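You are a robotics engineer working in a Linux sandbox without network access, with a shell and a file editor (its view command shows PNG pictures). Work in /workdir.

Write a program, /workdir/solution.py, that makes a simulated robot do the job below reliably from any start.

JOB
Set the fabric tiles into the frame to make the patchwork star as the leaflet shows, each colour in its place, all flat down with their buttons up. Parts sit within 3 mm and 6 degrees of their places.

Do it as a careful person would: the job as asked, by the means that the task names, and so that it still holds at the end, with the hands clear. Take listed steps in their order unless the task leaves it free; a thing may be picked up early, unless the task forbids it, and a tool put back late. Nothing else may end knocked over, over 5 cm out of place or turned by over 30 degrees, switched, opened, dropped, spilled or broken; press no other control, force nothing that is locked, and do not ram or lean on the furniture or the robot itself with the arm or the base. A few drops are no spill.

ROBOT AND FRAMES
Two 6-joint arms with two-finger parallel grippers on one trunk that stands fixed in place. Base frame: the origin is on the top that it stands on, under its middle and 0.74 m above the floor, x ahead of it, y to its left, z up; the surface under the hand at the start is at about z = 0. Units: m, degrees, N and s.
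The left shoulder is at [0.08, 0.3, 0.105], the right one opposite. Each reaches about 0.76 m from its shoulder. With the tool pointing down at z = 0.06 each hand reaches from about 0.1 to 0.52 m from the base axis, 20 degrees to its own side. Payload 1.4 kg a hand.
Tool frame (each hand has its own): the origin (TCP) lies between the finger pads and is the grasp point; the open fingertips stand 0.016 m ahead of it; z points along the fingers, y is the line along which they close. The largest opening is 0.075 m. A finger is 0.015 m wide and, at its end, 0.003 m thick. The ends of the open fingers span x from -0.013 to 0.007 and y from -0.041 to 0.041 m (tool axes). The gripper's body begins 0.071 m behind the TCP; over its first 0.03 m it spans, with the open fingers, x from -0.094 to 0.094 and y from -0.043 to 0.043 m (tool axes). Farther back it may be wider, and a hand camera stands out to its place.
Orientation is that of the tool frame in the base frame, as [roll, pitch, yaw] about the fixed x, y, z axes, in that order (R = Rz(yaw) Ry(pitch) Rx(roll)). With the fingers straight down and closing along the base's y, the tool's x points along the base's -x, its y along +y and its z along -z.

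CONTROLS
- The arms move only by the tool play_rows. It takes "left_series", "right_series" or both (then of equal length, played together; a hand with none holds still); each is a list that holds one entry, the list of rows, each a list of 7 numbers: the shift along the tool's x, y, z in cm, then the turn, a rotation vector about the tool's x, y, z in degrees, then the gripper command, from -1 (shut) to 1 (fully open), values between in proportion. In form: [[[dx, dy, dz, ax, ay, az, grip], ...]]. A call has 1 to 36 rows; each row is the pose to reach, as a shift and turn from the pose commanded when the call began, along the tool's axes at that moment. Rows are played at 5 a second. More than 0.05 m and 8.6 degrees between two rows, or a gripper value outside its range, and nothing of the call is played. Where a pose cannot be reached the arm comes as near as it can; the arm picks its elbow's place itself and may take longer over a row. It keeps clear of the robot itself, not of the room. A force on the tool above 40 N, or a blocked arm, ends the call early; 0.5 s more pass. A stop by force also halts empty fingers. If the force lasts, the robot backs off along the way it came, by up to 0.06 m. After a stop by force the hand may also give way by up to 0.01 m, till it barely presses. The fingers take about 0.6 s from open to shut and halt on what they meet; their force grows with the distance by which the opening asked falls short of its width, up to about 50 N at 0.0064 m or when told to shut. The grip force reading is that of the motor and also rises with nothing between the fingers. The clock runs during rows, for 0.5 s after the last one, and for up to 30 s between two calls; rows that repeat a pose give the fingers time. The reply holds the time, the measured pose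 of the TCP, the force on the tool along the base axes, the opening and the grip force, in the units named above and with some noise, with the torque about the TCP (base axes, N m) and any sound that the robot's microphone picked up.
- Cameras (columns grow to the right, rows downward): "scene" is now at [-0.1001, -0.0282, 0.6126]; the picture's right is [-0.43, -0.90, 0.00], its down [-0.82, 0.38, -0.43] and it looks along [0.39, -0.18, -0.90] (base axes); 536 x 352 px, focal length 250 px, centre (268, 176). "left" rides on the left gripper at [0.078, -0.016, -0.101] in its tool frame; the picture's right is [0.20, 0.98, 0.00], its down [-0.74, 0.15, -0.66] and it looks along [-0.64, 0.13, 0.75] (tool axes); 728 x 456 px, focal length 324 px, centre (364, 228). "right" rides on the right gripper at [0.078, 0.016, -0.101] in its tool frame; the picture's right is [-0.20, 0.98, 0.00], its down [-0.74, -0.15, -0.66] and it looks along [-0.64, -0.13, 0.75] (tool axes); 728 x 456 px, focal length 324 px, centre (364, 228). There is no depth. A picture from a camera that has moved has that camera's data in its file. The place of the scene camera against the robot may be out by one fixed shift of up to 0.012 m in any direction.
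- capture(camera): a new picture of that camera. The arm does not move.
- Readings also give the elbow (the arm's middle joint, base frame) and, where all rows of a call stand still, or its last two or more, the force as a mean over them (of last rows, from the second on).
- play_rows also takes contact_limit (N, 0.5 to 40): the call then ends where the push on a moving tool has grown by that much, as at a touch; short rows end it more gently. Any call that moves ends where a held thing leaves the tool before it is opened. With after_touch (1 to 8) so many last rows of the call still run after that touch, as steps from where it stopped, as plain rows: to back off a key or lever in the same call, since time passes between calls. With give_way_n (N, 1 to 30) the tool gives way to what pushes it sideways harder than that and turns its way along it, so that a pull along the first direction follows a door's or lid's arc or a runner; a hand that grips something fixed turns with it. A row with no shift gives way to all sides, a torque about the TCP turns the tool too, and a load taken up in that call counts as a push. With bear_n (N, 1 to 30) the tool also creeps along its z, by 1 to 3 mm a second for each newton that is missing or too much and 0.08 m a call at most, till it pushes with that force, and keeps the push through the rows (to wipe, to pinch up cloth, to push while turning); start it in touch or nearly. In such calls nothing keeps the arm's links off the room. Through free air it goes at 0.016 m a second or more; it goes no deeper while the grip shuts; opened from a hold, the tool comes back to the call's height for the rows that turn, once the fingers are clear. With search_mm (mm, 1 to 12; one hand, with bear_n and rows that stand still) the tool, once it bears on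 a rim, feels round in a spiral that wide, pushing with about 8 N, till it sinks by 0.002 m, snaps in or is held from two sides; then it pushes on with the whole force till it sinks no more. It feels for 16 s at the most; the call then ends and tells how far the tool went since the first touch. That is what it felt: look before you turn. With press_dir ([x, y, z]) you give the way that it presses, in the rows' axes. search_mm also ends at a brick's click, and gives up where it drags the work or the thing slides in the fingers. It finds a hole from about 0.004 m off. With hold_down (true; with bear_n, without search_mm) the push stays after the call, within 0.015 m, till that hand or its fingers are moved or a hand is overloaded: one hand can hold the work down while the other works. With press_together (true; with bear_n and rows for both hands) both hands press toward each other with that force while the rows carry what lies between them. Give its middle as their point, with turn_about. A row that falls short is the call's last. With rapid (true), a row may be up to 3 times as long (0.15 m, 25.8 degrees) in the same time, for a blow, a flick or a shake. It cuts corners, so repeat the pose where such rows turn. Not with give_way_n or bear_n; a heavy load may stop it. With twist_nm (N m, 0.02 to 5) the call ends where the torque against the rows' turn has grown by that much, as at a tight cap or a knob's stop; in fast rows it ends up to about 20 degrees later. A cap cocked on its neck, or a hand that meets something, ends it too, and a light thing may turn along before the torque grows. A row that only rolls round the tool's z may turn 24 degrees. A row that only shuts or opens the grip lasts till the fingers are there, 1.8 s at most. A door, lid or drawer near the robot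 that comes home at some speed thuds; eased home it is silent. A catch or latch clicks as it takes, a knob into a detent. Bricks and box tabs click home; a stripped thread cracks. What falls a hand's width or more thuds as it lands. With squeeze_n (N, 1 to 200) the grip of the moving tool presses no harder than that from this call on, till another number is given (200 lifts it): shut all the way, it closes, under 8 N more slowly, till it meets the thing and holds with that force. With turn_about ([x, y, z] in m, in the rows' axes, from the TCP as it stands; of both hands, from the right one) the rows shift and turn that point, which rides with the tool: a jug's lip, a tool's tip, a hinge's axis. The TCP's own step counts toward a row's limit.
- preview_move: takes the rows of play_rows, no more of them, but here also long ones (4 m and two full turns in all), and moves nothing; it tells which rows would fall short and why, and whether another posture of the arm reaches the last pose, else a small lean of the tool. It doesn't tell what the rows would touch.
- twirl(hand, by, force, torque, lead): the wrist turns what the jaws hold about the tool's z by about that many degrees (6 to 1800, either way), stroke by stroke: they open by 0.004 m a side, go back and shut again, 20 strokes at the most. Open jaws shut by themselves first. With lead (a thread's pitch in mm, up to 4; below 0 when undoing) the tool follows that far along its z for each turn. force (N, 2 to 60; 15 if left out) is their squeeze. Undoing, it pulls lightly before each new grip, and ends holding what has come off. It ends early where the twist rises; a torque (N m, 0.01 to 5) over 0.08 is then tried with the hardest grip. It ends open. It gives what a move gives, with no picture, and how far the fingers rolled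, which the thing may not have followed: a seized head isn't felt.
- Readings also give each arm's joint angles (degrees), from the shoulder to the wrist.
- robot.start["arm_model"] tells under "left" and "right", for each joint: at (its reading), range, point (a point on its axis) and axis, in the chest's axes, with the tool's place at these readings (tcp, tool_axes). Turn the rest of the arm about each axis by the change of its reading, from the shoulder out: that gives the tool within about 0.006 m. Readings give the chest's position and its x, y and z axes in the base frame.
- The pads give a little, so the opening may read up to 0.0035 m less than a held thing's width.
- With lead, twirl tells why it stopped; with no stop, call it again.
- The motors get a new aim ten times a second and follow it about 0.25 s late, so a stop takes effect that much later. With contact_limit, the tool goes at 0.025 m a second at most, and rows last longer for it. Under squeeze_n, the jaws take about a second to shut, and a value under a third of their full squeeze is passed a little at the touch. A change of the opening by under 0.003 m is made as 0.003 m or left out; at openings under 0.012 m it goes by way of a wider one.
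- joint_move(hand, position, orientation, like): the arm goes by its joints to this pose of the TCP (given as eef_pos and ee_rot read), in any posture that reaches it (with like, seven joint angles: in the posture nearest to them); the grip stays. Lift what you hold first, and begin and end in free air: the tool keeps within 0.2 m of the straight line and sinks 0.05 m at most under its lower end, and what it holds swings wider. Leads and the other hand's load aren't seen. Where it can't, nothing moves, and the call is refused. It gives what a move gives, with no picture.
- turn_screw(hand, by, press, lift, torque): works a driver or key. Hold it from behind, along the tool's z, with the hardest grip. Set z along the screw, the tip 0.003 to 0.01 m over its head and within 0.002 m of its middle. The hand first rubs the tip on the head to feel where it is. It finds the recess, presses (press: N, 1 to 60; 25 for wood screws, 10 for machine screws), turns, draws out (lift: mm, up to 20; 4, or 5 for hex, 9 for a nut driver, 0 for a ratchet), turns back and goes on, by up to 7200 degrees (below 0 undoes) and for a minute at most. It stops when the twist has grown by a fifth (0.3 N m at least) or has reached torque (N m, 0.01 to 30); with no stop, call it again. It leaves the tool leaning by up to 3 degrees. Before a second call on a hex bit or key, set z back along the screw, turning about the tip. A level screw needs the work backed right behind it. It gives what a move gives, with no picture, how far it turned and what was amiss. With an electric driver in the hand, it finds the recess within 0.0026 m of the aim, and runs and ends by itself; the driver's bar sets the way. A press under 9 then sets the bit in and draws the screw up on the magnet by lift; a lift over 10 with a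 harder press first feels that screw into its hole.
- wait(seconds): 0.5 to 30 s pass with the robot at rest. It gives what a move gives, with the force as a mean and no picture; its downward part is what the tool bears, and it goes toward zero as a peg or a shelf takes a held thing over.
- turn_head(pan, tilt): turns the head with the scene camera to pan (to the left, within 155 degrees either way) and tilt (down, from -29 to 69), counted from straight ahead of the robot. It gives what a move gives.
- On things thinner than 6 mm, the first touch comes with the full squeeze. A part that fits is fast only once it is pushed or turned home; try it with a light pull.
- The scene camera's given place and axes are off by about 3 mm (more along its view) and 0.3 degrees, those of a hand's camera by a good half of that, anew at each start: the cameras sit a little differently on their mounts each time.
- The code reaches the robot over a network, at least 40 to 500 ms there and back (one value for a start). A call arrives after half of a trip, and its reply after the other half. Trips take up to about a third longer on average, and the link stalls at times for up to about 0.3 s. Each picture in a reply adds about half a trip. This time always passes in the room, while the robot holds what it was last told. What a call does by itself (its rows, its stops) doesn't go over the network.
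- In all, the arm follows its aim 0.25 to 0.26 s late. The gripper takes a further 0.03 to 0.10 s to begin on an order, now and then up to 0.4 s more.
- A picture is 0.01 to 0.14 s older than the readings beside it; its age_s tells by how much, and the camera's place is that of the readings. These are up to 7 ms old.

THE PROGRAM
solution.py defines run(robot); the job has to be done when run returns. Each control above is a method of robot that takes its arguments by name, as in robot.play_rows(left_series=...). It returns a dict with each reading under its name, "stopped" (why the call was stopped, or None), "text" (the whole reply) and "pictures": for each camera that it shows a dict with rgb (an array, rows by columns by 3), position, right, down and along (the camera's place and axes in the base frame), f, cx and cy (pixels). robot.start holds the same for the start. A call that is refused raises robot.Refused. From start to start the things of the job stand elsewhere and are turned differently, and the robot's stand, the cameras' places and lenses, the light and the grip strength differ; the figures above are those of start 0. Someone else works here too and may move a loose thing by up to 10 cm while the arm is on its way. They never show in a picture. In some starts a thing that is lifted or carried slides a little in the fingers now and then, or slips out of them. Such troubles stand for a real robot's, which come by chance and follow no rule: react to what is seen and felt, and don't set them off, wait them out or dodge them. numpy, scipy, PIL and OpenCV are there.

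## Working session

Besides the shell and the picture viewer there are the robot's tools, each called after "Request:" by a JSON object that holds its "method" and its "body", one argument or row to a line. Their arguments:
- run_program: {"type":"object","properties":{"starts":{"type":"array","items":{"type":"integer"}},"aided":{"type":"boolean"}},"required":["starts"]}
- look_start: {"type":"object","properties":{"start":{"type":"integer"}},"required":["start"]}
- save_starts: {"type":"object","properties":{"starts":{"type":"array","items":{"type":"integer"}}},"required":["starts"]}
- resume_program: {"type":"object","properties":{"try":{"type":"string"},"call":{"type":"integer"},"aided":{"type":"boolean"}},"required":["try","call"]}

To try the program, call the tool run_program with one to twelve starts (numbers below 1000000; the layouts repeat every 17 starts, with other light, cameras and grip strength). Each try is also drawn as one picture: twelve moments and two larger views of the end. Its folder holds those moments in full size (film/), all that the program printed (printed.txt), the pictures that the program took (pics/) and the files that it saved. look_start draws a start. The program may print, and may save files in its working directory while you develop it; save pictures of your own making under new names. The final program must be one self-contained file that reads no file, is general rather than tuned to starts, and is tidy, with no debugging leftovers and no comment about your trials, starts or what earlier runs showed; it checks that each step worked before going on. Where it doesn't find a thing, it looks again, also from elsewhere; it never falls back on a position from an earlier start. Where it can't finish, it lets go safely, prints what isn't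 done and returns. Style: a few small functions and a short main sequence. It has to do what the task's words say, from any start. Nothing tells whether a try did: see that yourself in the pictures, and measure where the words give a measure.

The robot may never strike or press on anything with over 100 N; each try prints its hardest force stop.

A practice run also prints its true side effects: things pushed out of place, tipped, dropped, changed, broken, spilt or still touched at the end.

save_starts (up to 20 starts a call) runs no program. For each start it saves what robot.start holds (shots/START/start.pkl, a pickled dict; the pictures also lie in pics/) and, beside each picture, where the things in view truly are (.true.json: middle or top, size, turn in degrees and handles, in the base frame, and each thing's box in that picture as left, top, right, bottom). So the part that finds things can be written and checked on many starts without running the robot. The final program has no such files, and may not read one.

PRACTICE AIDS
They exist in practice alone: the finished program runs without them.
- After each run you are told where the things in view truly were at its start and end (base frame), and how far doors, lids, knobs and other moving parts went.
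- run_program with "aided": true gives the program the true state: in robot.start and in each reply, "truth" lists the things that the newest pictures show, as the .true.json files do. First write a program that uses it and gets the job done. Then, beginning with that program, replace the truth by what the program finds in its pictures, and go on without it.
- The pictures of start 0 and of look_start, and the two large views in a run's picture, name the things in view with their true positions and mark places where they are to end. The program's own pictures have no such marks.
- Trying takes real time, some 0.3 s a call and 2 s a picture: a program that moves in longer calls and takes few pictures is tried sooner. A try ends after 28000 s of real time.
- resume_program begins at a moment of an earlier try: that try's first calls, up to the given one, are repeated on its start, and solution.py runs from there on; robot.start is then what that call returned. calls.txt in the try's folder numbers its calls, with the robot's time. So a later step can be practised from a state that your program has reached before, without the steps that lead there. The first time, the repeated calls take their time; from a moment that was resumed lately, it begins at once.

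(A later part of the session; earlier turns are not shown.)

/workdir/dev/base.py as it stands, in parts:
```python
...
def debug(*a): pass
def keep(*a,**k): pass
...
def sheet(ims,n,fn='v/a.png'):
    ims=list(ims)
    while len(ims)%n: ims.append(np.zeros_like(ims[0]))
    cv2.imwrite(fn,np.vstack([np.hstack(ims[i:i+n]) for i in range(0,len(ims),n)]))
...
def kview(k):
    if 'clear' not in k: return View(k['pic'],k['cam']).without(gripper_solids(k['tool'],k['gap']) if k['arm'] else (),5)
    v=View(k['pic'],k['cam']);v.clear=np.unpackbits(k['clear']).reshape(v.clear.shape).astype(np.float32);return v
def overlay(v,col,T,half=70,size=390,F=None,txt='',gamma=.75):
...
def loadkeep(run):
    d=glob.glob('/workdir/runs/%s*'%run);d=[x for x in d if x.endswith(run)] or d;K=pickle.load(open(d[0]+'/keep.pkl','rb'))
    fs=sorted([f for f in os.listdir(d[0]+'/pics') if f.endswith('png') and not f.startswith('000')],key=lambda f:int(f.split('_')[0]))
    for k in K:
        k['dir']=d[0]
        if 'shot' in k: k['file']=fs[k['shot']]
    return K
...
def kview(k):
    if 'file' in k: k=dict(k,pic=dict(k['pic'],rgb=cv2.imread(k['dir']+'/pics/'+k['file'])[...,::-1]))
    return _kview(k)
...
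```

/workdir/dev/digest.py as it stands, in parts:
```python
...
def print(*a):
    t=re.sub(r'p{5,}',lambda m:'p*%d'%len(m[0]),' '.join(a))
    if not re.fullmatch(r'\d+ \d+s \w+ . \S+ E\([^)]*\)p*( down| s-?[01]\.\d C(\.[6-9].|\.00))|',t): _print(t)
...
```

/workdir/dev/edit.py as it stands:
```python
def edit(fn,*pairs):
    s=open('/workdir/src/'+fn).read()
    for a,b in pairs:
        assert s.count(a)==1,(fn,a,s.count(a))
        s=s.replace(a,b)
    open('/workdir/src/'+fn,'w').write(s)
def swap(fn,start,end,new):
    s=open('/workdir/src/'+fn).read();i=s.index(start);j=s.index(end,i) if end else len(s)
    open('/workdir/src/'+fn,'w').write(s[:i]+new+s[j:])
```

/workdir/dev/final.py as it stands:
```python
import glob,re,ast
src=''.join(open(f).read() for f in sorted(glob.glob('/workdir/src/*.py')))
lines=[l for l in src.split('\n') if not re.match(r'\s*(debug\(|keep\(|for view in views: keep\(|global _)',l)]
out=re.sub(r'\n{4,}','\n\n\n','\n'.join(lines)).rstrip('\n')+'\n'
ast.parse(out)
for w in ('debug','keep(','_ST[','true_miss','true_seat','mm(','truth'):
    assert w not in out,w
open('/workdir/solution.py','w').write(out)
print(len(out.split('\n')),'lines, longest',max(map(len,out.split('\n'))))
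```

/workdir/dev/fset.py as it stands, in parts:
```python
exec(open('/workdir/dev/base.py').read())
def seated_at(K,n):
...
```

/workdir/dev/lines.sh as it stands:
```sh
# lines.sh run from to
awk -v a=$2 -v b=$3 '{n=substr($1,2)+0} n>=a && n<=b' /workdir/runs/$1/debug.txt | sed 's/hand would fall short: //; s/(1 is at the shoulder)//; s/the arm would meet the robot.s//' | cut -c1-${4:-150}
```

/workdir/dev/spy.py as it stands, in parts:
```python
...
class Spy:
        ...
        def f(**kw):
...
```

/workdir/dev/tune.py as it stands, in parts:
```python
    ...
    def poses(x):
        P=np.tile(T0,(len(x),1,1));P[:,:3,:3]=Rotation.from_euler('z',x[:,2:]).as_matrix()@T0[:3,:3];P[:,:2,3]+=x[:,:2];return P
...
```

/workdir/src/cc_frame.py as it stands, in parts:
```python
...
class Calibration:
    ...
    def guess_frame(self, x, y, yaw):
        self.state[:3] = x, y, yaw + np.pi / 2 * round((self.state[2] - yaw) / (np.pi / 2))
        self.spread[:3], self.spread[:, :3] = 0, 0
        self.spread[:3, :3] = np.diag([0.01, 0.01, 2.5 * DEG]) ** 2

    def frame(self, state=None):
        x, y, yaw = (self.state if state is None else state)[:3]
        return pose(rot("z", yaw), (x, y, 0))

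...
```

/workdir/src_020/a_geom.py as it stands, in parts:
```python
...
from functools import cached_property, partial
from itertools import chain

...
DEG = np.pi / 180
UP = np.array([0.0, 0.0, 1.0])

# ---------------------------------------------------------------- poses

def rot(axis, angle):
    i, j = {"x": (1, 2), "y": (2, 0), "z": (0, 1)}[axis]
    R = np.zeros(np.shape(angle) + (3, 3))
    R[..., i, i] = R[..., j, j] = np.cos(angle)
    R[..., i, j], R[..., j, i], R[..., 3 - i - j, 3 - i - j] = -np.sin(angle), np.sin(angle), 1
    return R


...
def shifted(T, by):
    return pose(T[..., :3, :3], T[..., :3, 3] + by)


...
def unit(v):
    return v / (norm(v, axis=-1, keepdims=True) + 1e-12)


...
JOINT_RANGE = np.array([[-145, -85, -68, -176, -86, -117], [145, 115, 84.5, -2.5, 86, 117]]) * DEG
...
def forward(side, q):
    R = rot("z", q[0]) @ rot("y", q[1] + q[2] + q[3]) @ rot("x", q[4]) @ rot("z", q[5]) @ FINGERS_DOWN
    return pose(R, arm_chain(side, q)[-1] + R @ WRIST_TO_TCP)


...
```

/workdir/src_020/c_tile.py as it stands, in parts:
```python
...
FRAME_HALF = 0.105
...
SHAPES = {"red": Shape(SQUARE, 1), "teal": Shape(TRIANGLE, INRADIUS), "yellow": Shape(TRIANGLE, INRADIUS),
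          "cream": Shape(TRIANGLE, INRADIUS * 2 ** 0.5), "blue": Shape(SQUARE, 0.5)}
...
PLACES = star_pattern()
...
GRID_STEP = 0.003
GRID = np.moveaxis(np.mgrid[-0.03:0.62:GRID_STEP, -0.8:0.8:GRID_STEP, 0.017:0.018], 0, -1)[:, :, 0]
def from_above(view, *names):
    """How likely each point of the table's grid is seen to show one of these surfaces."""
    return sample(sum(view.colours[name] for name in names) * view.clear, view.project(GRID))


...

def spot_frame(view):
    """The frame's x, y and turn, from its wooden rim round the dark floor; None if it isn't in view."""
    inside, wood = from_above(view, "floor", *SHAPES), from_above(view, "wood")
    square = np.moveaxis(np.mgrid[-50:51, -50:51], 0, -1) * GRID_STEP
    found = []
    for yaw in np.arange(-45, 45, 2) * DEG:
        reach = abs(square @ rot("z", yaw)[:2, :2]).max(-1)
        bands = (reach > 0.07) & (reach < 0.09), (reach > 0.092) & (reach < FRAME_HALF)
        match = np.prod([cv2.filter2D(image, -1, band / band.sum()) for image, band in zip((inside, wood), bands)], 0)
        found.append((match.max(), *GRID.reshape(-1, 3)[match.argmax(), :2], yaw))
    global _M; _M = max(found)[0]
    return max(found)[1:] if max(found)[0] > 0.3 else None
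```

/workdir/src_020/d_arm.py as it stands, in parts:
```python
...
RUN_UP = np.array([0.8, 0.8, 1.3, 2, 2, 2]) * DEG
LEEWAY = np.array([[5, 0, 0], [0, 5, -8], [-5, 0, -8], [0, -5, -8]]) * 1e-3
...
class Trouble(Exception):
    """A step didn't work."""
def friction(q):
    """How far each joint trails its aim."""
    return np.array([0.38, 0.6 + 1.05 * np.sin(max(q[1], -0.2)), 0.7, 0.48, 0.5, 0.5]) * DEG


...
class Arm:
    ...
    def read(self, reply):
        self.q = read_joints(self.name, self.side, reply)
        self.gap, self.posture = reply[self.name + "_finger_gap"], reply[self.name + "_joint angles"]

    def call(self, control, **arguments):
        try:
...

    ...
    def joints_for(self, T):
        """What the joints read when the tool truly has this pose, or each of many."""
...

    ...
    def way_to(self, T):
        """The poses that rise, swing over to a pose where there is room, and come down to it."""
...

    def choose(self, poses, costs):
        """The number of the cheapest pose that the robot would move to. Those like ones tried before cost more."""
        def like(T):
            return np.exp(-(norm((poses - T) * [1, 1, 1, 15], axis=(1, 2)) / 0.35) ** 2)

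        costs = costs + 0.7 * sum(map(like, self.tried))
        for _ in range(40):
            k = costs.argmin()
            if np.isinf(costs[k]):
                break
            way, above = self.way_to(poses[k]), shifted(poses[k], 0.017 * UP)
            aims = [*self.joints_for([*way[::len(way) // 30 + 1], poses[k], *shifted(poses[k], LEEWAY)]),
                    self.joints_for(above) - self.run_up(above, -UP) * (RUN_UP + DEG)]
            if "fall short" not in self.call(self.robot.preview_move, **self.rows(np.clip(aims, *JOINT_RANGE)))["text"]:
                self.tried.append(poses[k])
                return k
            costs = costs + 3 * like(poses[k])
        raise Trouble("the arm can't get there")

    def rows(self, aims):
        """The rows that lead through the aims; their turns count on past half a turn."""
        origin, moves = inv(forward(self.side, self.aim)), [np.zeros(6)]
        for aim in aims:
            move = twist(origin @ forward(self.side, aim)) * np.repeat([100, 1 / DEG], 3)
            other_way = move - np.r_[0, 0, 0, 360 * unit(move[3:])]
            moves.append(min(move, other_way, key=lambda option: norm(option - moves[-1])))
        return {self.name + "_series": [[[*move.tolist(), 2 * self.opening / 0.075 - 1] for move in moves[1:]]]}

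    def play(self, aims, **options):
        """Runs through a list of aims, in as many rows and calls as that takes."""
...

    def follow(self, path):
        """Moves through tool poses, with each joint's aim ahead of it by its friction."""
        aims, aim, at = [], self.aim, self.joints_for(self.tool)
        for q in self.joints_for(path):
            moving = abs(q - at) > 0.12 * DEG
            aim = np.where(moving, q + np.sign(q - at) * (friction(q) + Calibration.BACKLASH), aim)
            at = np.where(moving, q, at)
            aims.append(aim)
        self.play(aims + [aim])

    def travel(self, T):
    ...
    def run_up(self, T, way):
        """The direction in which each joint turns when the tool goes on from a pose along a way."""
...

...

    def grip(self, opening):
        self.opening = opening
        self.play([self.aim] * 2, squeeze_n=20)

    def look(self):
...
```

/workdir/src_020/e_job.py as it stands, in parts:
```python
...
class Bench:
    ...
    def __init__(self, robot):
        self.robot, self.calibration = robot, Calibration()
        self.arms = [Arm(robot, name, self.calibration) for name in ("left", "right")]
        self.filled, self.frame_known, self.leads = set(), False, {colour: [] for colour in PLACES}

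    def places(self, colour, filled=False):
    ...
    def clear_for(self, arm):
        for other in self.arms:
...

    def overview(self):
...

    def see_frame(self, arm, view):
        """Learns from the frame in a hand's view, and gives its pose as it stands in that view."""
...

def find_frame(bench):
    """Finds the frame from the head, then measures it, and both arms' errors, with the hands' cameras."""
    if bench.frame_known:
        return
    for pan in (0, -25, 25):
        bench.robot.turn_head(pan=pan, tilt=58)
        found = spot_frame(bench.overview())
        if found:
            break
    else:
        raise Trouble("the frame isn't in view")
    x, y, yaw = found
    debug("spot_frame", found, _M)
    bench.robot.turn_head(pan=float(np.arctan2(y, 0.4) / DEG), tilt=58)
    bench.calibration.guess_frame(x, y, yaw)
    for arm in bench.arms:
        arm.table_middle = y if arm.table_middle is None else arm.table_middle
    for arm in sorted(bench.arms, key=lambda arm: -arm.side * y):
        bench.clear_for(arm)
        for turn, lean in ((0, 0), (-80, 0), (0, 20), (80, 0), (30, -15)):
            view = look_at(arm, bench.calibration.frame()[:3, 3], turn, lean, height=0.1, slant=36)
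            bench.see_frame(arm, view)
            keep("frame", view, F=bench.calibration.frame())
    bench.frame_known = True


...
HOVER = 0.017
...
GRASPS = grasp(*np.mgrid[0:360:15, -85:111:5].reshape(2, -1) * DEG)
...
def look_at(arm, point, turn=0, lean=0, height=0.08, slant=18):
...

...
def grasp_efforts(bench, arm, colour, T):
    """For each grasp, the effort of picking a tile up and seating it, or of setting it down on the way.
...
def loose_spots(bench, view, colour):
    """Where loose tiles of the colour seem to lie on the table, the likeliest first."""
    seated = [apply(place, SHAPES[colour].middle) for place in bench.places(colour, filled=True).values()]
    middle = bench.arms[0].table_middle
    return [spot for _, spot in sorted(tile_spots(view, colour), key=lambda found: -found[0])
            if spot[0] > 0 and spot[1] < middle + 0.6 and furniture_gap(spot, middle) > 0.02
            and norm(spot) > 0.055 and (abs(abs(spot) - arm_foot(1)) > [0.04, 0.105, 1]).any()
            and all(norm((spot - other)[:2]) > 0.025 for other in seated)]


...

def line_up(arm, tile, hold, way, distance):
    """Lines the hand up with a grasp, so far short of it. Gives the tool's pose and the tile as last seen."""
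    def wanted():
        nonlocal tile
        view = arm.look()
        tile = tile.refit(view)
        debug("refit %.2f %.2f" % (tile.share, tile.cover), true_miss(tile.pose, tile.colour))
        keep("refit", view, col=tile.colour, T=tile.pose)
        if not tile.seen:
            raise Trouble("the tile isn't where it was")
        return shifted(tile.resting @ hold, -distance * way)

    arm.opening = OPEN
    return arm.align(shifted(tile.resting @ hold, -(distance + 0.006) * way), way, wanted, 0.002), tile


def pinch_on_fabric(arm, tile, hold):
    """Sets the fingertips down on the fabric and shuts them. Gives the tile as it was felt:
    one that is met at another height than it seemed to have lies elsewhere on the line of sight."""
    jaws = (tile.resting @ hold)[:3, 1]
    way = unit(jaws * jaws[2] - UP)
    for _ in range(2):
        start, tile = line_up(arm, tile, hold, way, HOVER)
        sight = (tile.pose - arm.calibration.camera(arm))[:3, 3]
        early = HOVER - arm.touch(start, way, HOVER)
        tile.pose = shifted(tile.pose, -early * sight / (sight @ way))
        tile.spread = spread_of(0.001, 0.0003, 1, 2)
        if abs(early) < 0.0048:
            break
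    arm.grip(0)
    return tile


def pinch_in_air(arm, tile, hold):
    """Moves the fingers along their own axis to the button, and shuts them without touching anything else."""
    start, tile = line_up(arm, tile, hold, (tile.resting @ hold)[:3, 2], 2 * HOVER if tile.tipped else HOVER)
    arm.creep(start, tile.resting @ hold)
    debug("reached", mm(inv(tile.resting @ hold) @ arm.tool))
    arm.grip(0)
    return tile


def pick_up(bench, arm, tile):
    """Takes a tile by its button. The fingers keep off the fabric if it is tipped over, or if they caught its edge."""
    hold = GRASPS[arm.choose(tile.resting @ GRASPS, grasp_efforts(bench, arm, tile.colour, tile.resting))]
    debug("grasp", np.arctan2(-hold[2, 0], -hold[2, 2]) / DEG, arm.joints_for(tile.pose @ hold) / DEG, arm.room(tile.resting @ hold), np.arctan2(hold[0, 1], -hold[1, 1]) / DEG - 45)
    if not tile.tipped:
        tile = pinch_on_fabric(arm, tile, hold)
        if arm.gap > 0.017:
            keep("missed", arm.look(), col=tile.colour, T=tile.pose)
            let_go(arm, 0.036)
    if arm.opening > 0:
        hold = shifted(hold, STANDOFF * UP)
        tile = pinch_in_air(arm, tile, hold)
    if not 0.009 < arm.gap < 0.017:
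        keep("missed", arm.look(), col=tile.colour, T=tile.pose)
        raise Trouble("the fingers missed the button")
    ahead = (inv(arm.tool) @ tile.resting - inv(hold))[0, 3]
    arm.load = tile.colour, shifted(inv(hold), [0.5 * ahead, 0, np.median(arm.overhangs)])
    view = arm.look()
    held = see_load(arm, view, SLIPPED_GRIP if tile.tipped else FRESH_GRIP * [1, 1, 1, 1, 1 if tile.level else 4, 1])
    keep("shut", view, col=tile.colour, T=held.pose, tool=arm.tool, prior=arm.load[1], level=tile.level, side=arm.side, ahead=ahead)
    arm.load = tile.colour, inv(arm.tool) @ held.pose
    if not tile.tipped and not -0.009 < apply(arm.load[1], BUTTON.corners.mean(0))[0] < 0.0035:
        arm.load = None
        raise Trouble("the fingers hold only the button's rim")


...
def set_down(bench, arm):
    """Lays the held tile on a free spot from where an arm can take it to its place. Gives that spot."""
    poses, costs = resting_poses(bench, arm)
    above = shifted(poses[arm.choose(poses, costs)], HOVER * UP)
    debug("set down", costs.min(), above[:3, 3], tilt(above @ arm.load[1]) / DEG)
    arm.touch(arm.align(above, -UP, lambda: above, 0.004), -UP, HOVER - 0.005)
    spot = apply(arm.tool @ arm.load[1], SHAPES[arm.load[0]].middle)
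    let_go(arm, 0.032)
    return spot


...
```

View /workdir/v/a.png

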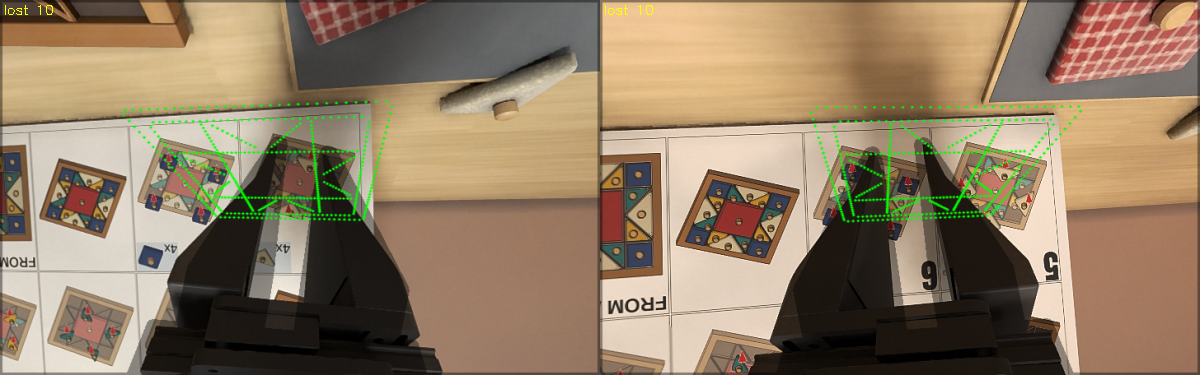

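```bash
cd /workdir && cat > /tmp/e.py <<'EOF'
exec(open('/workdir/dev/edit.py').read())
swap('c_tile.py','def spot_frame(view):',None,'''def frame_spots(view):
    """Yields the x, y and turn of what looks like the frame's wooden rim round its floor, the likeliest first."""
    inside, wood = from_above(view, "floor", *SHAPES), from_above(view, "wood")
    square, yaws, matches = np.moveaxis(np.mgrid[-50:51, -50:51], 0, -1) * GRID_STEP, np.arange(-45, 45, 2) * DEG, []
    for yaw in yaws:
        reach = abs(square @ rot("z", yaw)[:2, :2]).max(-1)
        bands = (reach > 0.07) & (reach < 0.09), (reach > 0.092) & (reach < FRAME_HALF)
        matches.append(np.prod([cv2.filter2D(image, -1, band / band.sum(), borderType=cv2.BORDER_CONSTANT)
                                for image, band in zip((inside, wood), bands)], 0).ravel())
    match, spots = np.max(matches, 0), GRID.reshape(-1, 3)[:, :2]
    while match.max() > 0.25:
        k = match.argmax()
        global _M; _M = match.max()
        yield *spots[k], yaws[np.argmax(matches, 0)[k]]
        match[norm(spots - spots[k], axis=1) < 0.06] = 0


''')
swap('e_job.py','def find_frame(bench):','# ------','''def measure_frame(bench, x, y, yaw):
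    """Measures the frame near this place, and both arms' errors, with the hands' cameras."""
    debug("spot_frame", np.array([x, y, yaw]), _M)
    bench.robot.turn_head(pan=float(np.arctan2(y, 0.4) / DEG), tilt=58)
    bench.calibration.guess_frame(x, y, yaw)
    middle = y if bench.table_middle is None else bench.table_middle
    for arm in sorted(bench.arms, key=lambda arm: -arm.side * y):
        arm.table_middle = middle
        bench.clear_for(arm)
        for turn, lean in ((0, 0), (-80, 0), (0, 20), (80, 0), (30, -15)):
            view = look_at(arm, bench.calibration.frame()[:3, 3], turn, lean, height=0.1, slant=36)
            bench.see_frame(arm, view)
            keep("frame", view, F=bench.calibration.frame())
    bench.frame_known, bench.table_middle = True, middle


def find_frame(bench):
    """Looks for the frame from the head, unless its place is known."""
    if bench.frame_known:
        return
    for pan in (0, -25, 25):
        bench.robot.turn_head(pan=pan, tilt=58)
        for spot in islice(frame_spots(bench.overview()), 2):
            with suppress(Trouble):
                return measure_frame(bench, *spot)
    raise Trouble("the frame wasn't found")


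''')
edit('a_geom.py',("import chain","import chain, islice"))
edit('e_job.py',("        self.filled, self.frame_known, self.leads = set(), False, {colour: [] for colour in PLACES}\n",
"        self.filled, self.leads = set(), {colour: [] for colour in PLACES}\n        self.frame_known, self.table_middle = False, None\n"),
("    middle = bench.arms[0].table_middle\n","    middle = bench.table_middle\n"))
EOF
python3 /tmp/e.py; cat > /tmp/t.py <<'EOF'
exec(open('/workdir/dev/base.py').read())
import json,re
for run in sorted(glob.glob('/workdir/runs/01[789]_*')+glob.glob('/workdir/runs/020_*')):
    K=loadkeep(run.split('/')[-1]);ks=[k for k in K if k['tag']=='scene'];o=run[-11:]
    for k in (ks[0],ks[-1]):
        fr=[t for t in k['truth'] if 'frame' in t['name']][0]
        for s in islice(frame_spots(kview(k)),2): o+=' %.2f(%dmm %d)'%(_M,1000*norm(np.subtract(s[:2],fr['centre'][:2])),(s[2]/DEG-fr['yaw']+45)%90-45)
        o+=' |'
    print(o)
EOF
OMP_NUM_THREADS=1 python3 /tmp/t.py
```

```text
/017_start1 0.55(7mm 0) 0.37(54mm -4) | 0.58(5mm 0) 0.37(63mm 2) |
017_start12 0.69(4mm 0) 0.37(59mm 0) | 0.68(7mm 2) 0.36(62mm 0) |
017_start14 0.68(5mm 1) 0.39(65mm 3) | 0.66(3mm -1) 0.38(63mm -3) |
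017_start16 0.65(10mm 0) 0.41(50mm 2) | 0.65(8mm 0) 0.36(67mm -4) |
/017_start4 0.58(8mm 2) 0.36(65mm -2) | 0.65(8mm 0) 0.38(65mm 0) |
/017_start8 0.66(9mm 0) 0.40(66mm 0) | 0.62(9mm 2) 0.36(67mm 0) |
/018_start1 0.54(7mm 0) 0.37(54mm -4) | 0.59(5mm 2) 0.37(63mm 0) |
018_start12 0.68(4mm 0) 0.37(59mm 0) | 0.67(7mm 2) 0.36(62mm 4) |
018_start16 0.65(10mm 0) 0.41(50mm 2) | 0.65(8mm 0) 0.36(67mm -4) |
/018_start8 0.66(9mm 0) 0.40(66mm 0) | 0.63(9mm 0) 0.36(66mm 0) |
019_start17 0.50(17mm -1) 0.33(60mm 3) | 0.57(11mm 5) 0.34(71mm 1) |
019_start19 0.70(9mm 2) 0.40(53mm 0) | 0.66(9mm 2) 0.37(53mm 0) |
019_start20 0.67(9mm 1) 0.42(68mm 1) | 0.65(7mm 1) 0.39(65mm 3) |
019_start22 0.72(6mm 2) 0.42(54mm 0) | 0.64(6mm 2) 0.39(54mm 0) |
019_start23 0.69(8mm 0) 0.37(68mm -4) | 0.68(5mm 0) 0.37(65mm 4) |
019_start24 0.62(10mm 1) 0.38(66mm -1) | 0.58(12mm 3) 0.34(70mm 1) |
020_start21 0.71(8mm 0) 0.39(61mm 0) | 0.64(5mm 0) 0.37(61mm 0) |
020_start26 0.62(11mm 1) 0.37(54mm -1) | 0.58(11mm 3) 0.34(54mm 7) |
020_start27 0.56(1mm 0) 0.37(60mm -4) | 0.66(4mm 2) 0.38(66mm -4) |
020_start28 0.70(10mm 0) 0.40(70mm 0) | 0.66(8mm 0) 0.36(51mm 6) |
020_start30 0.59(11mm -1) 0.36(64mm 3) | 0.58(11mm -1) 0.37(63mm 3) |
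020_start31 0.62(6mm 1) 0.39(53mm 3) | 0.61(6mm 3) 0.35(53mm 1) |
020_start32 0.54(11mm 0) 0.37(49mm 0) | 0.54(5mm 0) 0.37(65mm 2) |
```

```bash
cd /workdir && sh dev/lines.sh 020_start26 157 170 330; sh dev/lines.sh 020_start28 72 80 330; sh dev/lines.sh 020_start27 277 300 250;  sh dev/lines.sh 020_start31 420 440 330
```

```text
[157 229] grasp -5.0 [-26.18  10.09  25.78 -31.5   -0.24 -40.4 ] 0.06498624336403369 -210.0
[160 235] refit 0.94 0.58 vs true [ 0.2  7.6 -2.5] yaw 2 tilt 2/0
[160 235] align [-0.43 -2.3   4.45  0.28 -0.25 -1.41] [ 0.41  0.75  0.89 -0.74 -0.72  0.78]
[162 237] refit 0.96 0.57 vs true [ 0.2  7.8 -1.9] yaw 2 tilt 2/0
[162 237] align [ 0.1   0.11 -0.58 -0.03  0.15  0.02] [ 0.31  0.86  0.79 -0.65 -0.57  0.7 ]
[163 240] touch 22.9 got 17.0 [ 0.49 -0.69 -5.95  0.03 -0.13 -0.14] [1.7, -2.6, 9.3]
[164 241] TEXT play_rows ['stopped in row 1 (right hand): the force on the tool passed its limit at 40 N (the readings are from after the stop); the commanded pose is now the measured one']
[164 241] TROUBLE stopped in row 1 (right hand): the force on the tool passed its limit at 40 N (the readings are from after the stop); the commanded pose is now the measured one
[168 248] ===== teal right [ 0.29 -0.39  0.02]
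[72 108] grasp 20.0 [-24.69   0.86  34.61 -46.11 -14.02 -40.88] 0.06224795273570606 44.999999999999986
[75 113] refit 0.94 0.61 vs true [12.8 -2.1 -3.2] yaw -0 tilt 1/0
[75 113] align [-0.63 -0.97  4.42  0.22 -0.3  -0.29] [ 0.42  0.98  0.36 -0.54 -0.87  0.42]
[76 116] touch 23.4 got 16.4 [-3.36  0.33 -6.26  0.2  -0.15 -0.45] [1.0, -0.6, 10.2]
[77 117] TEXT play_rows ['stopped in row 1 (left hand): the force on the tool passed its limit at 40 N (the readings are from after the stop); the commanded pose is now the measured one']
[77 117] TROUBLE stopped in row 1 (left hand): the force on the tool passed its limit at 40 N (the readings are from after the stop); the commanded pose is now the measured one
[279 454] load 0.95 0.46 17 [-0.03 -0.06 -0.04] [ 0.03  0.07 -0.7 ] 0.013
[279 454] load 0.95 0.46 17 [ 0.03 -0.03 -0.17] [ 0.04  0.45 -0.94] 0.013
[279 454] frame 0.87 of 320, 0.73 [-0.15  0.38  0.38  0.29  0.09  0.03] 
[279 454] align [-0.38  1.07  5.18 -0.22  0.22  1.4 ] [ 0.27  0.99  0.48 -0.06 -0.68 -0.32]
[281 456] load 0.97 0.47 18 [-0.11 -0.06 -0.05] [ 0.03  0.03 -0.47] 0.013
[281 456] load 0.97 0.47 18 [-0.01 -0.05 -0.22] [ 0.04  0.25 -0.6 ] 0.013
[281 456] frame 0.84 of 325, 0.71 [-0.34  0.16  0.29  0.17  0.09 -0.01] 
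[281 456] align [ 0.41  1.02  1.71 -0.01  0.4  -0.14] [ 0.39  1.03  0.92 -0.31 -0.87 -0.45]
[282 460] touch 24.3 got 16.1 [-0.15  0.25 -8.39  1.04  0.8  -0.78] [2.4, -1.3, 7.2]
[282 460] sunk -0.9 vs true [ 0.  -0.2 -1. ] yaw -1 tilt 0/3 F[0.27, 0.104] 91.0
[283 461] TEXT play_rows ['stopped in row 1 (left hand): the force on the tool passed its limit at 40 N (the readings are from after the stop); the commanded pose is now the measured one']
[283 461] TROUBLE stopped in row 1 (left hand): the force on the tool passed its limit at 40 N (the readings are from after the stop); the commanded pose is now the measured one
[288 467] set down 0.73227330690732 [0.41 0.31 0.06] 0.5961155687599117
[290 473] align [-0.18 -0.26 -0.16  0.4   0.17 -0.22] [ 0.37  1.09  0.79 -0.55 -0.81  0.51]
[291 476] touch 19.4 got 16.6 [-0.09 -0.19 -2.88  0.2   0.09 -0.07] [-0.3, -0.3, 4.7]
[292 477] touch 23.7 got 16.8 [-0.11  0.12 -7.01  1.03  0.64 -0.6 ] [6.3, 1.4, 7.9]
[298 486] ===== teal left [0.41 0.3  0.01]
[420 668] refit 0.65 0.64 vs true [13.5  9.  -1.8] yaw 1 tilt 3/0
[420 668] align [-0.2  -0.45 -0.94 -0.06 -0.09 -0.33] [ 0.3   0.89  1.13 -0.87 -0.67  0.72]
[421 671] touch 25.7 got 15.9 [-0.66 -1.28 -9.73 -0.08 -0.19 -0.58] [3.0, -4.3, 10.0]
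[423 673] load 0.78 0.50 17 [ 1.65 -0.2   0.04] [-0.01 -0.14 -0.08] 0.0129
[423 673] seat 2 0.45554992411995743 [ 37.03  -3.06  37.84 -32.54  -0.85  69.74]
[425 684] TEXT play_rows ['stopped in row 10 (right hand): the held thing left the tool; the commanded pose is now the measured one']
[425 684] TROUBLE stopped in row 10 (right hand): the held thing left the tool; the commanded pose is now the measured one
[430 693] ===== cream right [ 0.28 -0.21  0.01]
[439 704] examine ['25 0.68 0.50 18', '35 0.84 0.49 19'] vs true [ 1.2  8.4 -2.9] yaw 1 tilt 20/20
[440 704] grasp 5.0 [ 10.23  20.4   10.11 -13.95   2.1  -18.41] 0.061047555432174994 30.000000000000014
```

```bash
cd /workdir && sed -i 's/spots\[k\], axis=1) < 0.06\]/spots[k], axis=1) < 0.14]/' src/c_tile.py && cat > /tmp/t.py <<'EOF'
exec(open('/workdir/dev/base.py').read())
ims=[]
for run,n in (('020_start26',164),('020_start28',77),('020_start27',283)):
    R=pickle.load(open('/workdir/runs/%s/rec.pkl'%run,'rb'));print(run, open('/workdir/runs/%s/calls.txt'%run).read().split('\n')[n-3:n+2])
    for r in R:
        if n-1<=r[0]<=n+1: print(r[0],len(r[3]),'aim',r[3][-1]/DEG,'lag',(r[3][-1]-r[4])/DEG,'tcp',forward(r[1],r[4])[:3,3]*1000)
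    K=loadkeep(run)
    a=[k for k in K if k['n']<n and 'T' in k][-1];b=[k for k in K if k['n']>n and 'T' in k][0]
    for k in (a,b):
        t=min(k['truth'],key=lambda t:norm(t['centre']-k['T'][:3,3]));print('   ',k['n'],t['centre'],t['yaw'],t['tilt'])
        ims.append(overlay(kview(k),k['col'],k['T'],90,250,txt=run[-2:]+' %d'%k['n']))
sheet(ims,6)
EOF
python3 /tmp/t.py
```

```text
020_start26 ['162 236.8 s capture', '163 240.0 s play_rows', '164 240.8 s play_rows', '165 242.0 s play_rows', '166 243.3 s play_rows']
163 12 aim [-27.84  10.99  27.61 -33.34   2.16 -36.26] lag [ 0.34  1.52  1.51 -1.95 -0.46  0.54] tcp [ 292.04 -385.82   35.98]
164 2 aim [-27.84  10.99  27.61 -33.34   2.16 -36.26] lag [ 0.39  1.59  1.59 -2.07 -0.62  0.55] tcp [ 292.27 -385.66   36.72]
165 2 aim [-28.23   9.4   26.02 -31.27   2.78 -36.82] lag [ 0.06  0.11  0.01 -0.09 -0.03 -0.02] tcp [ 292.04 -385.74   37.25]
    162 [0.304, -0.392, 0.02] -85.0 0
    171 [0.304, -0.392, 0.02] -84.0 0
020_start28 ['75 113.3 s capture', '76 116.5 s play_rows', '77 117.3 s play_rows', '78 118.4 s play_rows', '79 119.8 s play_rows']
76 12 aim [-25.08   0.87  37.07 -49.11 -13.88 -39.5 ] lag [ 0.32  1.28  1.77 -2.31 -0.59  0.1 ] tcp [299.43 174.19  34.04]
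77 2 aim [-25.08   0.87  37.07 -49.11 -13.88 -39.5 ] lag [ 0.32  1.45  1.77 -2.18 -0.49  0.11] tcp [299.97 173.61  34.82]
78 2 aim [-25.4   -0.58  35.29 -46.92 -13.4  -39.62] lag [ 0.    0.03  0.01 -0.01 -0.02 -0.01] tcp [300.07 173.61  35.  ]
    75 [0.305, 0.174, 0.02] 18.0 0
    84 [0.306, 0.173, 0.02] 17.0 0
020_start27 ['281 456.3 s capture', '282 459.8 s play_rows', '283 460.6 s play_rows', '284 462.4 s play_rows', '285 466.4 s play_rows']
282 13 aim [-34.94  32.63  -0.88 -23.3  -12.25  49.83] lag [-0.12  1.61  1.69 -1.5   0.17 -0.48] tcp [304.4   46.09  42.97]
283 2 aim [-34.94  32.63  -0.88 -23.3  -12.25  49.83] lag [-0.13  1.71  1.49 -1.99  0.24 -0.37] tcp [301.99  47.7   43.41]
284 2 aim [-34.81  30.93  -2.37 -21.3  -12.5   50.2 ] lag [-0.01  0.05  0.02  0.39  0.39 -0.09] tcp [302.89  45.83  43.86]
    281 [0.298, 0.039, 0.04] -179.0 2
    301 [0.412, 0.284, 0.02] -149.0 0
```

View /workdir/v/a.png

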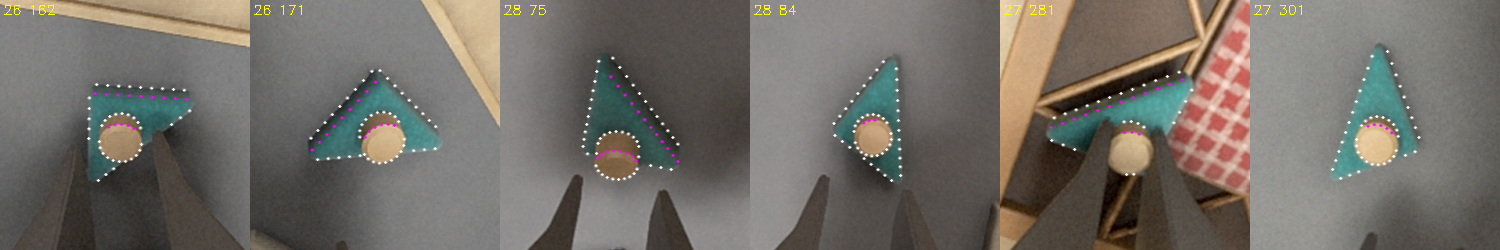

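```bash
cd /workdir && sh dev/lines.sh 020_start27 66 122 210 | grep -v TROUBLE; sh dev/lines.sh 020_start27 123 560 190 | grep -E "grasp|TEXT" | sed 's/TEXT play_rows.*arm can://' | cut -c1-130; sh dev/lines.sh 020_start27 528 550 150 | grep -v TEXT
```

```text
[66 99] ===== teal left [0.2  0.31 0.02]
[75 112] examine ['10 0.63 0.51 17', '25 0.84 0.54 24'] vs true [ 3.9  6.5 -1.2] yaw 0 tilt 24/25
[76 112] grasp -10.0 [ 50.61 -34.08  63.55 -34.59 -25.99  20.52] 0.002770391722987226 -150.0
[79 120] refit 0.91 0.49 vs true [ 3.4  6.2 -2.8] yaw 0 tilt 25/25
[79 120] align [ 0.17  0.93  7.23  1.2  -0.4  -0.31] [ 0.23 -0.    0.96 -0.39 -1.    0.26]
[80 124] touch 21.1 got 17.1 [ 1.02 -0.16 -4.01  0.36 -0.08 -0.77] [-3.8, 3.9, 7.2]
[85 132] TEXT play_rows ["left hand out of reach, approached as far as the arm can: row 9 (row 9:  body; short by 0.007 m and 0.0 degrees)"]
[89 140] ===== teal left [0.2  0.31 0.02]
[98 155] examine ['7 0.56 0.47 16', '25 0.84 0.55 24'] vs true [ 4.3  8.  -2.8] yaw 1 tilt 24/26
[99 155] grasp -10.0 [ 50.01 -34.71  64.14 -35.38 -25.88  21.76] 0.0050647734860584555 -150.0
[102 163] refit 0.92 0.51 vs true [ 4.4  7.5 -4. ] yaw 0 tilt 25/26
[102 163] align [ 1.45  2.41  7.34  0.96 -0.26 -0.08] [ 0.89 -0.08  1.22 -0.09 -1.04 -0.55]
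[103 164] TEXT play_rows ["left hand out of reach, approached as far as the arm can: row 3 (row 3:  body; short by 0.005 m and 1.0 degrees)"]
[107 172] ===== teal left [0.2  0.31 0.02]
[116 185] examine ['5 0.51 0.42 9', '27 0.82 0.54 25'] vs true [ 5.   6.8 -1.7] yaw 1 tilt 25/26
[117 185] preview left row 15, 16, 21 (row 15:  body; short by 0.004 m and 0.0 degrees; no clear posture reaches th
[118 185] grasp -10.0 [ 50.67 -35.    64.29 -35.17 -26.8   21.14] 0.004202071053036983 -150.0
[119 192] TEXT play_rows ["left hand out of reach, approached as far as the arm can: row 13 (row 13:  body; short by 0.005 m and 0.0 degrees)"]
[134 214] grasp -10.0 [ 49.95 -35.33  64.19 -34.98 -25.93  21.58] 0.00463706546036834 -150.0
[135 220]  row 11 (row 11:  body; short by 0.004 m and 0.0 degrees)"]
[152 240] grasp -10.0 [ 50.79 -34.72  64.06 -34.99 -26.7   20.65] 0.0032517887465397972 -150.0
[153 246]  row 12 (row 12:  body; short by 0.004 m and 0.0 degrees)"]
[168 267] grasp -10.0 [ 49.9  -35.31  64.21 -35.17 -26.03  22.04] 0.0055998423349296785 -150.0
[172 277]  row 3 (row 3:  body; short by 0.005 m and 1.0 degrees)"]
[187 298] grasp -10.0 [ 50.97 -36.35  64.86 -35.44 -26.54  21.54] 0.00473041531191851 -150.0
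[188 306]  row 15 (row 15:  body; short by 0.005 m and 0.0 degrees)"]
[196 317] grasp -0.0 [ 17.7  -19.36  54.05 -32.33   2.4  -30.71] 0.032231938622118095 135.0
[221 361] grasp -0.0 [-72.59  28.83   0.4  -30.08  -3.09  12.44] 0.05032700930446499 -195.0
[266 426] grasp -10.0 [ 49.18  -4.22  39.08 -36.81  -4.98 -29.81] 0.04443975504040834 -30.0
[283 461] TEXT play_rows ['stopped in row 1 (left hand): the force on the tool passed its limit at 40 N (the readings are from aft
[302 490] grasp -0.0 [ -6.77  26.1    4.58 -29.04  -1.34 -66.02] 0.05294214676653278 -150.0
[331 541] grasp -10.0 [ 50.54 -35.09  64.22 -35.   -26.55  22.11] 0.0058063247341275555 -150.0
[332 547]  row 11 (row 11:  body; short by 0.004 m and 0.0 degrees)"]
[346 569] grasp -10.0 [ 50.8  -35.89  64.69 -35.28 -26.34  22.19] 0.00576164862375925 -150.0
[347 574]  row 10 (row 10:  body; short by 0.006 m and 0.0 degrees)"]
[361 596] grasp -10.0 [ 49.54 -35.51  64.3  -35.31 -25.84  23.41] 0.007998113310171823 -150.0
[362 602]  row 13 (row 13:  body; short by 0.004 m and 0.0 degrees)"]
[376 625] grasp -10.0 [ 51.   -35.35  64.59 -35.1  -26.5   22.46] 0.006380200982259086 -150.0
[377 630]  row 11 (row 11:  body; short by 0.005 m and 0.0 degrees)"]
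[391 652] grasp -10.0 [ 51.12 -36.66  64.89 -35.13 -26.36  22.04] 0.00540119597470658 -150.0
[392 658]  row 11 (row 11:  body; short by 0.007 m and 0.0 degrees)"]
[406 682] grasp -10.0 [ 50.51 -37.09  64.98 -35.41 -26.26  23.12] 0.007402529082363971 -150.0
[407 688]  row 15 (row 15:  body; short by 0.008 m and 0.0 degrees)"]
[421 710] grasp -10.0 [ 50.14 -35.39  64.44 -35.35 -26.16  22.53] 0.006432821913913273 -150.0
[422 716]  row 10 (row 10:  body; short by 0.004 m and 0.0 degrees)"]
[439 742] grasp -10.0 [ 50.   -35.41  64.34 -35.3  -26.08  23.25] 0.0077994957940506655 -150.0
[440 749]  row 15 (row 15:  body; short by 0.005 m and 0.0 degrees)"]
[454 769] grasp -10.0 [ 49.47 -33.98  64.09 -35.69 -25.62  23.11] 0.007595847671140011 -150.0
[455 775]  row 13 (row 13:  body; short by 0.004 m and 0.0 degrees)"]
[469 795] grasp -10.0 [ 50.34 -36.47  64.81 -35.4  -26.37  23.39] 0.008027470881398508 -150.0
[470 802]  row 20 (row 20:  body; short by 0.005 m and 0.0 degrees)"]
[486 823] grasp -40.0 [ 34.66   2.05  45.11 -26.   -21.14   0.39] 0.0025544126910007937 -180.0
[509 860] grasp -20.0 [ 65.05 -23.68  65.23 -34.52 -35.2   19.71] 0.004946202256863767 -135.0
[510 866]  row 11 (row 11:  body; short by 0.007 m and 0.0 degrees)"]
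[525 889] grasp -20.0 [ 64.17 -22.7   64.54 -34.4  -35.11  20.14] 0.006153035923931672 -135.0
[526 896]  row 13 (row 13:  body; short by 0.004 m and 0.0 degrees)"]
[528 898]  row 1 (row 1:  body; short by 0.006 m and 1.0 degrees)"]
[544 916] grasp -45.0 [ 26.17   3.67  43.02 -25.78 -15.78  -1.38] 0.0054225933590458415 -195.0
[530 903] ===== teal left [0.2  0.32 0.02]
[539 916] examine ['7 0.64 0.44 9', '27 0.86 0.65 27'] vs true [ 4.9  8.3 -7.1] yaw 1 tilt 27/28
[540 916] preview left row 20 (row 20:  body; short by 0.025 m and 4.0 degrees; no clear posture reaches the last p
[541 916] preview left row 17 (row 17:  body; short by 0.004 m and 0.0 degrees; another posture of the arm reaches 
[542 916] preview left row 20 (row 20:  body; short by 0.025 m and 4.0 degrees; no clear posture reaches the last p
[543 916] preview left row 16, 18 (row 16:  body; short by 0.006 m and 0.0 degrees; no clear posture reaches the la
[544 916] grasp -45.0 [ 26.17   3.67  43.02 -25.78 -15.78  -1.38] 0.0054225933590458415 -195.0
[547 924] refit 1.00 0.18 vs true [ 5.9  7.9 -6.5] yaw 1 tilt 28/28
[547 924] align [-3.29 -1.42  5.14  0.86 -0.77  0.22] [-0.14  0.41  0.77 -0.68 -0.75  0.41]
[549 926] refit 0.97 0.14 vs true [ 6.2  8.1 -7.3] yaw 1 tilt 28/28
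[549 926] align [-0.33  0.18  1.12  0.01 -0.32  0.11] [-0.16  0.55  0.78 -0.66 -0.75  0.37]
[550 930] touch 21.3 got 12.0 [ 6.73 -0.13 -7.54  0.03  1.05 -0.64] [-0.4, 5.7, 10.3]
```

```bash
cd /workdir && cat > /tmp/e.py <<'EOF'
exec(open('/workdir/dev/edit.py').read())
swap('d_arm.py','    def choose(self','    def rows(self','''    def allows(self, T, way):
        """Whether the robot would move to a pose; if a way is given, along it and with leeway for lining up."""
        if way is None:
            aims, final = self.aims_along(self.way_to(T)), []
        else:
            aims, final = self.aims_along(self.way_to(shifted(T, -0.031 * way))), [*self.joints_for(shifted(T, LEEWAY))]
            for short in (shifted(T, -0.025 * way), shifted(T, -0.015 * way)):
                final.append(self.joints_for(short) - self.run_up(short, way) * (RUN_UP + DEG))
        aims = np.clip(aims[::len(aims) // 29 + 1] + aims[-1:] + final, *JOINT_RANGE)
        return "fall short" not in self.call(self.robot.preview_move, **self.rows(aims))["text"]

    def choose(self, poses, costs, approach=lambda T: None):
        """The number of the cheapest pose that the robot would move to. Those like ones tried before cost more."""
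        def like(T):
            return np.exp(-(norm((poses - T) * [1, 1, 1, 15], axis=(1, 2)) / 0.35) ** 2)

        costs = costs + sum(map(like, self.tried)) ** 2
        for _ in range(40):
            k = costs.argmin()
            if np.isinf(costs[k]):
                break
            if self.allows(poses[k], approach(poses[k])):
                self.tried.append(poses[k])
                return k
            costs = costs + 3 * like(poses[k])
        raise Trouble("the arm can't get there")

''')
edit('d_arm.py',
('''    def follow(self, path):
        """Moves through tool poses, with each joint's aim ahead of it by its friction."""''','''    def aims_along(self, path):
        """The aims that lead through tool poses, each joint's ahead of it by its friction."""'''),
('''        self.play(aims + [aim])
''','''        return aims + [aim]

    def follow(self, path):
        self.play(self.aims_along(path))
'''),
('''    def grip(self, opening):
''','''    def grip(self, opening):
        """Eases off what the hand presses on, then moves the fingers."""
        self.play([self.q + 0.4 * (self.aim - self.q)])
'''))
edit('e_job.py',
('''def line_up(arm, tile, hold, way, distance):''','''def approach(tile, T):
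    """The way along which the fingers come to a grasp: down their own plane, or past the face of a tipped tile."""
    return T[:3, 2] if tile.tipped else unit(T[:3, 1] * T[2, 1] - UP)


def line_up(arm, tile, hold, way, distance):'''),
('''    jaws = (tile.resting @ hold)[:3, 1]
    way = unit(jaws * jaws[2] - UP)
''','''    way = approach(tile, tile.resting @ hold)
'''),
('''    """Moves the fingers along their own axis to the button, and shuts them without touching anything else."""
    start, tile = line_up(arm, tile, hold, (tile.resting @ hold)[:3, 2], 2 * HOVER if tile.tipped else HOVER)''',
'''    """Moves the fingers to the button, and shuts them without touching anything else."""
    start, tile = line_up(arm, tile, hold, approach(tile, tile.resting @ hold), 2 * HOVER if tile.tipped else HOVER)'''),
('''    hold = GRASPS[arm.choose(tile.resting @ GRASPS, grasp_efforts(bench, arm, tile.colour, tile.resting))]
''','''    efforts = grasp_efforts(bench, arm, tile.colour, tile.resting)
    hold = GRASPS[arm.choose(tile.resting @ GRASPS, efforts, partial(approach, tile))]
'''),
("poses[arm.choose(poses, costs)], HOVER * UP)","poses[arm.choose(poses, costs, lambda T: -UP)], HOVER * UP)"))
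EOF
python3 /tmp/e.py && python3 dev/final.py && sh build.sh; grep -h -B3 -A1 "sunk -[23]\|sunk [23]" runs/020_start27/debug.txt | cut -c1-130; grep -c reached runs/0{18,19,20}*/debug.txt
```

```text
1425 lines, longest 127
[234 381] align [ 0.33  0.2   0.03  0.13 -0.05  0.08] [ 0.45  0.97  0.67 -0.35 -0.58  0.51]
[235 385] touch 23.8 got 13.4 [  1.7   -0.22 -10.44  -0.08   0.04  -0.32] [2.5, -3.2, 10.9]
[235 385] unwiggled -3.6
[236 388] sunk -3.5 vs true [ 0.2 -1.   0. ] yaw -1 tilt 0/0 F[0.27, 0.104] 91.0
[241 393] frame 0.84 of 261, 0.69 [-0.41 -0.1  -0.21  0.03  0.13  0.09] 
runs/018_start1/debug.txt:1
runs/018_start12/debug.txt:2
runs/018_start16/debug.txt:0
runs/018_start8/debug.txt:1
runs/019_start17/debug.txt:0
runs/019_start19/debug.txt:0
runs/019_start20/debug.txt:0
runs/019_start22/debug.txt:0
runs/019_start23/debug.txt:0
runs/019_start24/debug.txt:0
runs/020_start21/debug.txt:0
runs/020_start26/debug.txt:0
runs/020_start27/debug.txt:0
runs/020_start28/debug.txt:0
runs/020_start30/debug.txt:0
runs/020_start31/debug.txt:0
runs/020_start32/debug.txt:0
```

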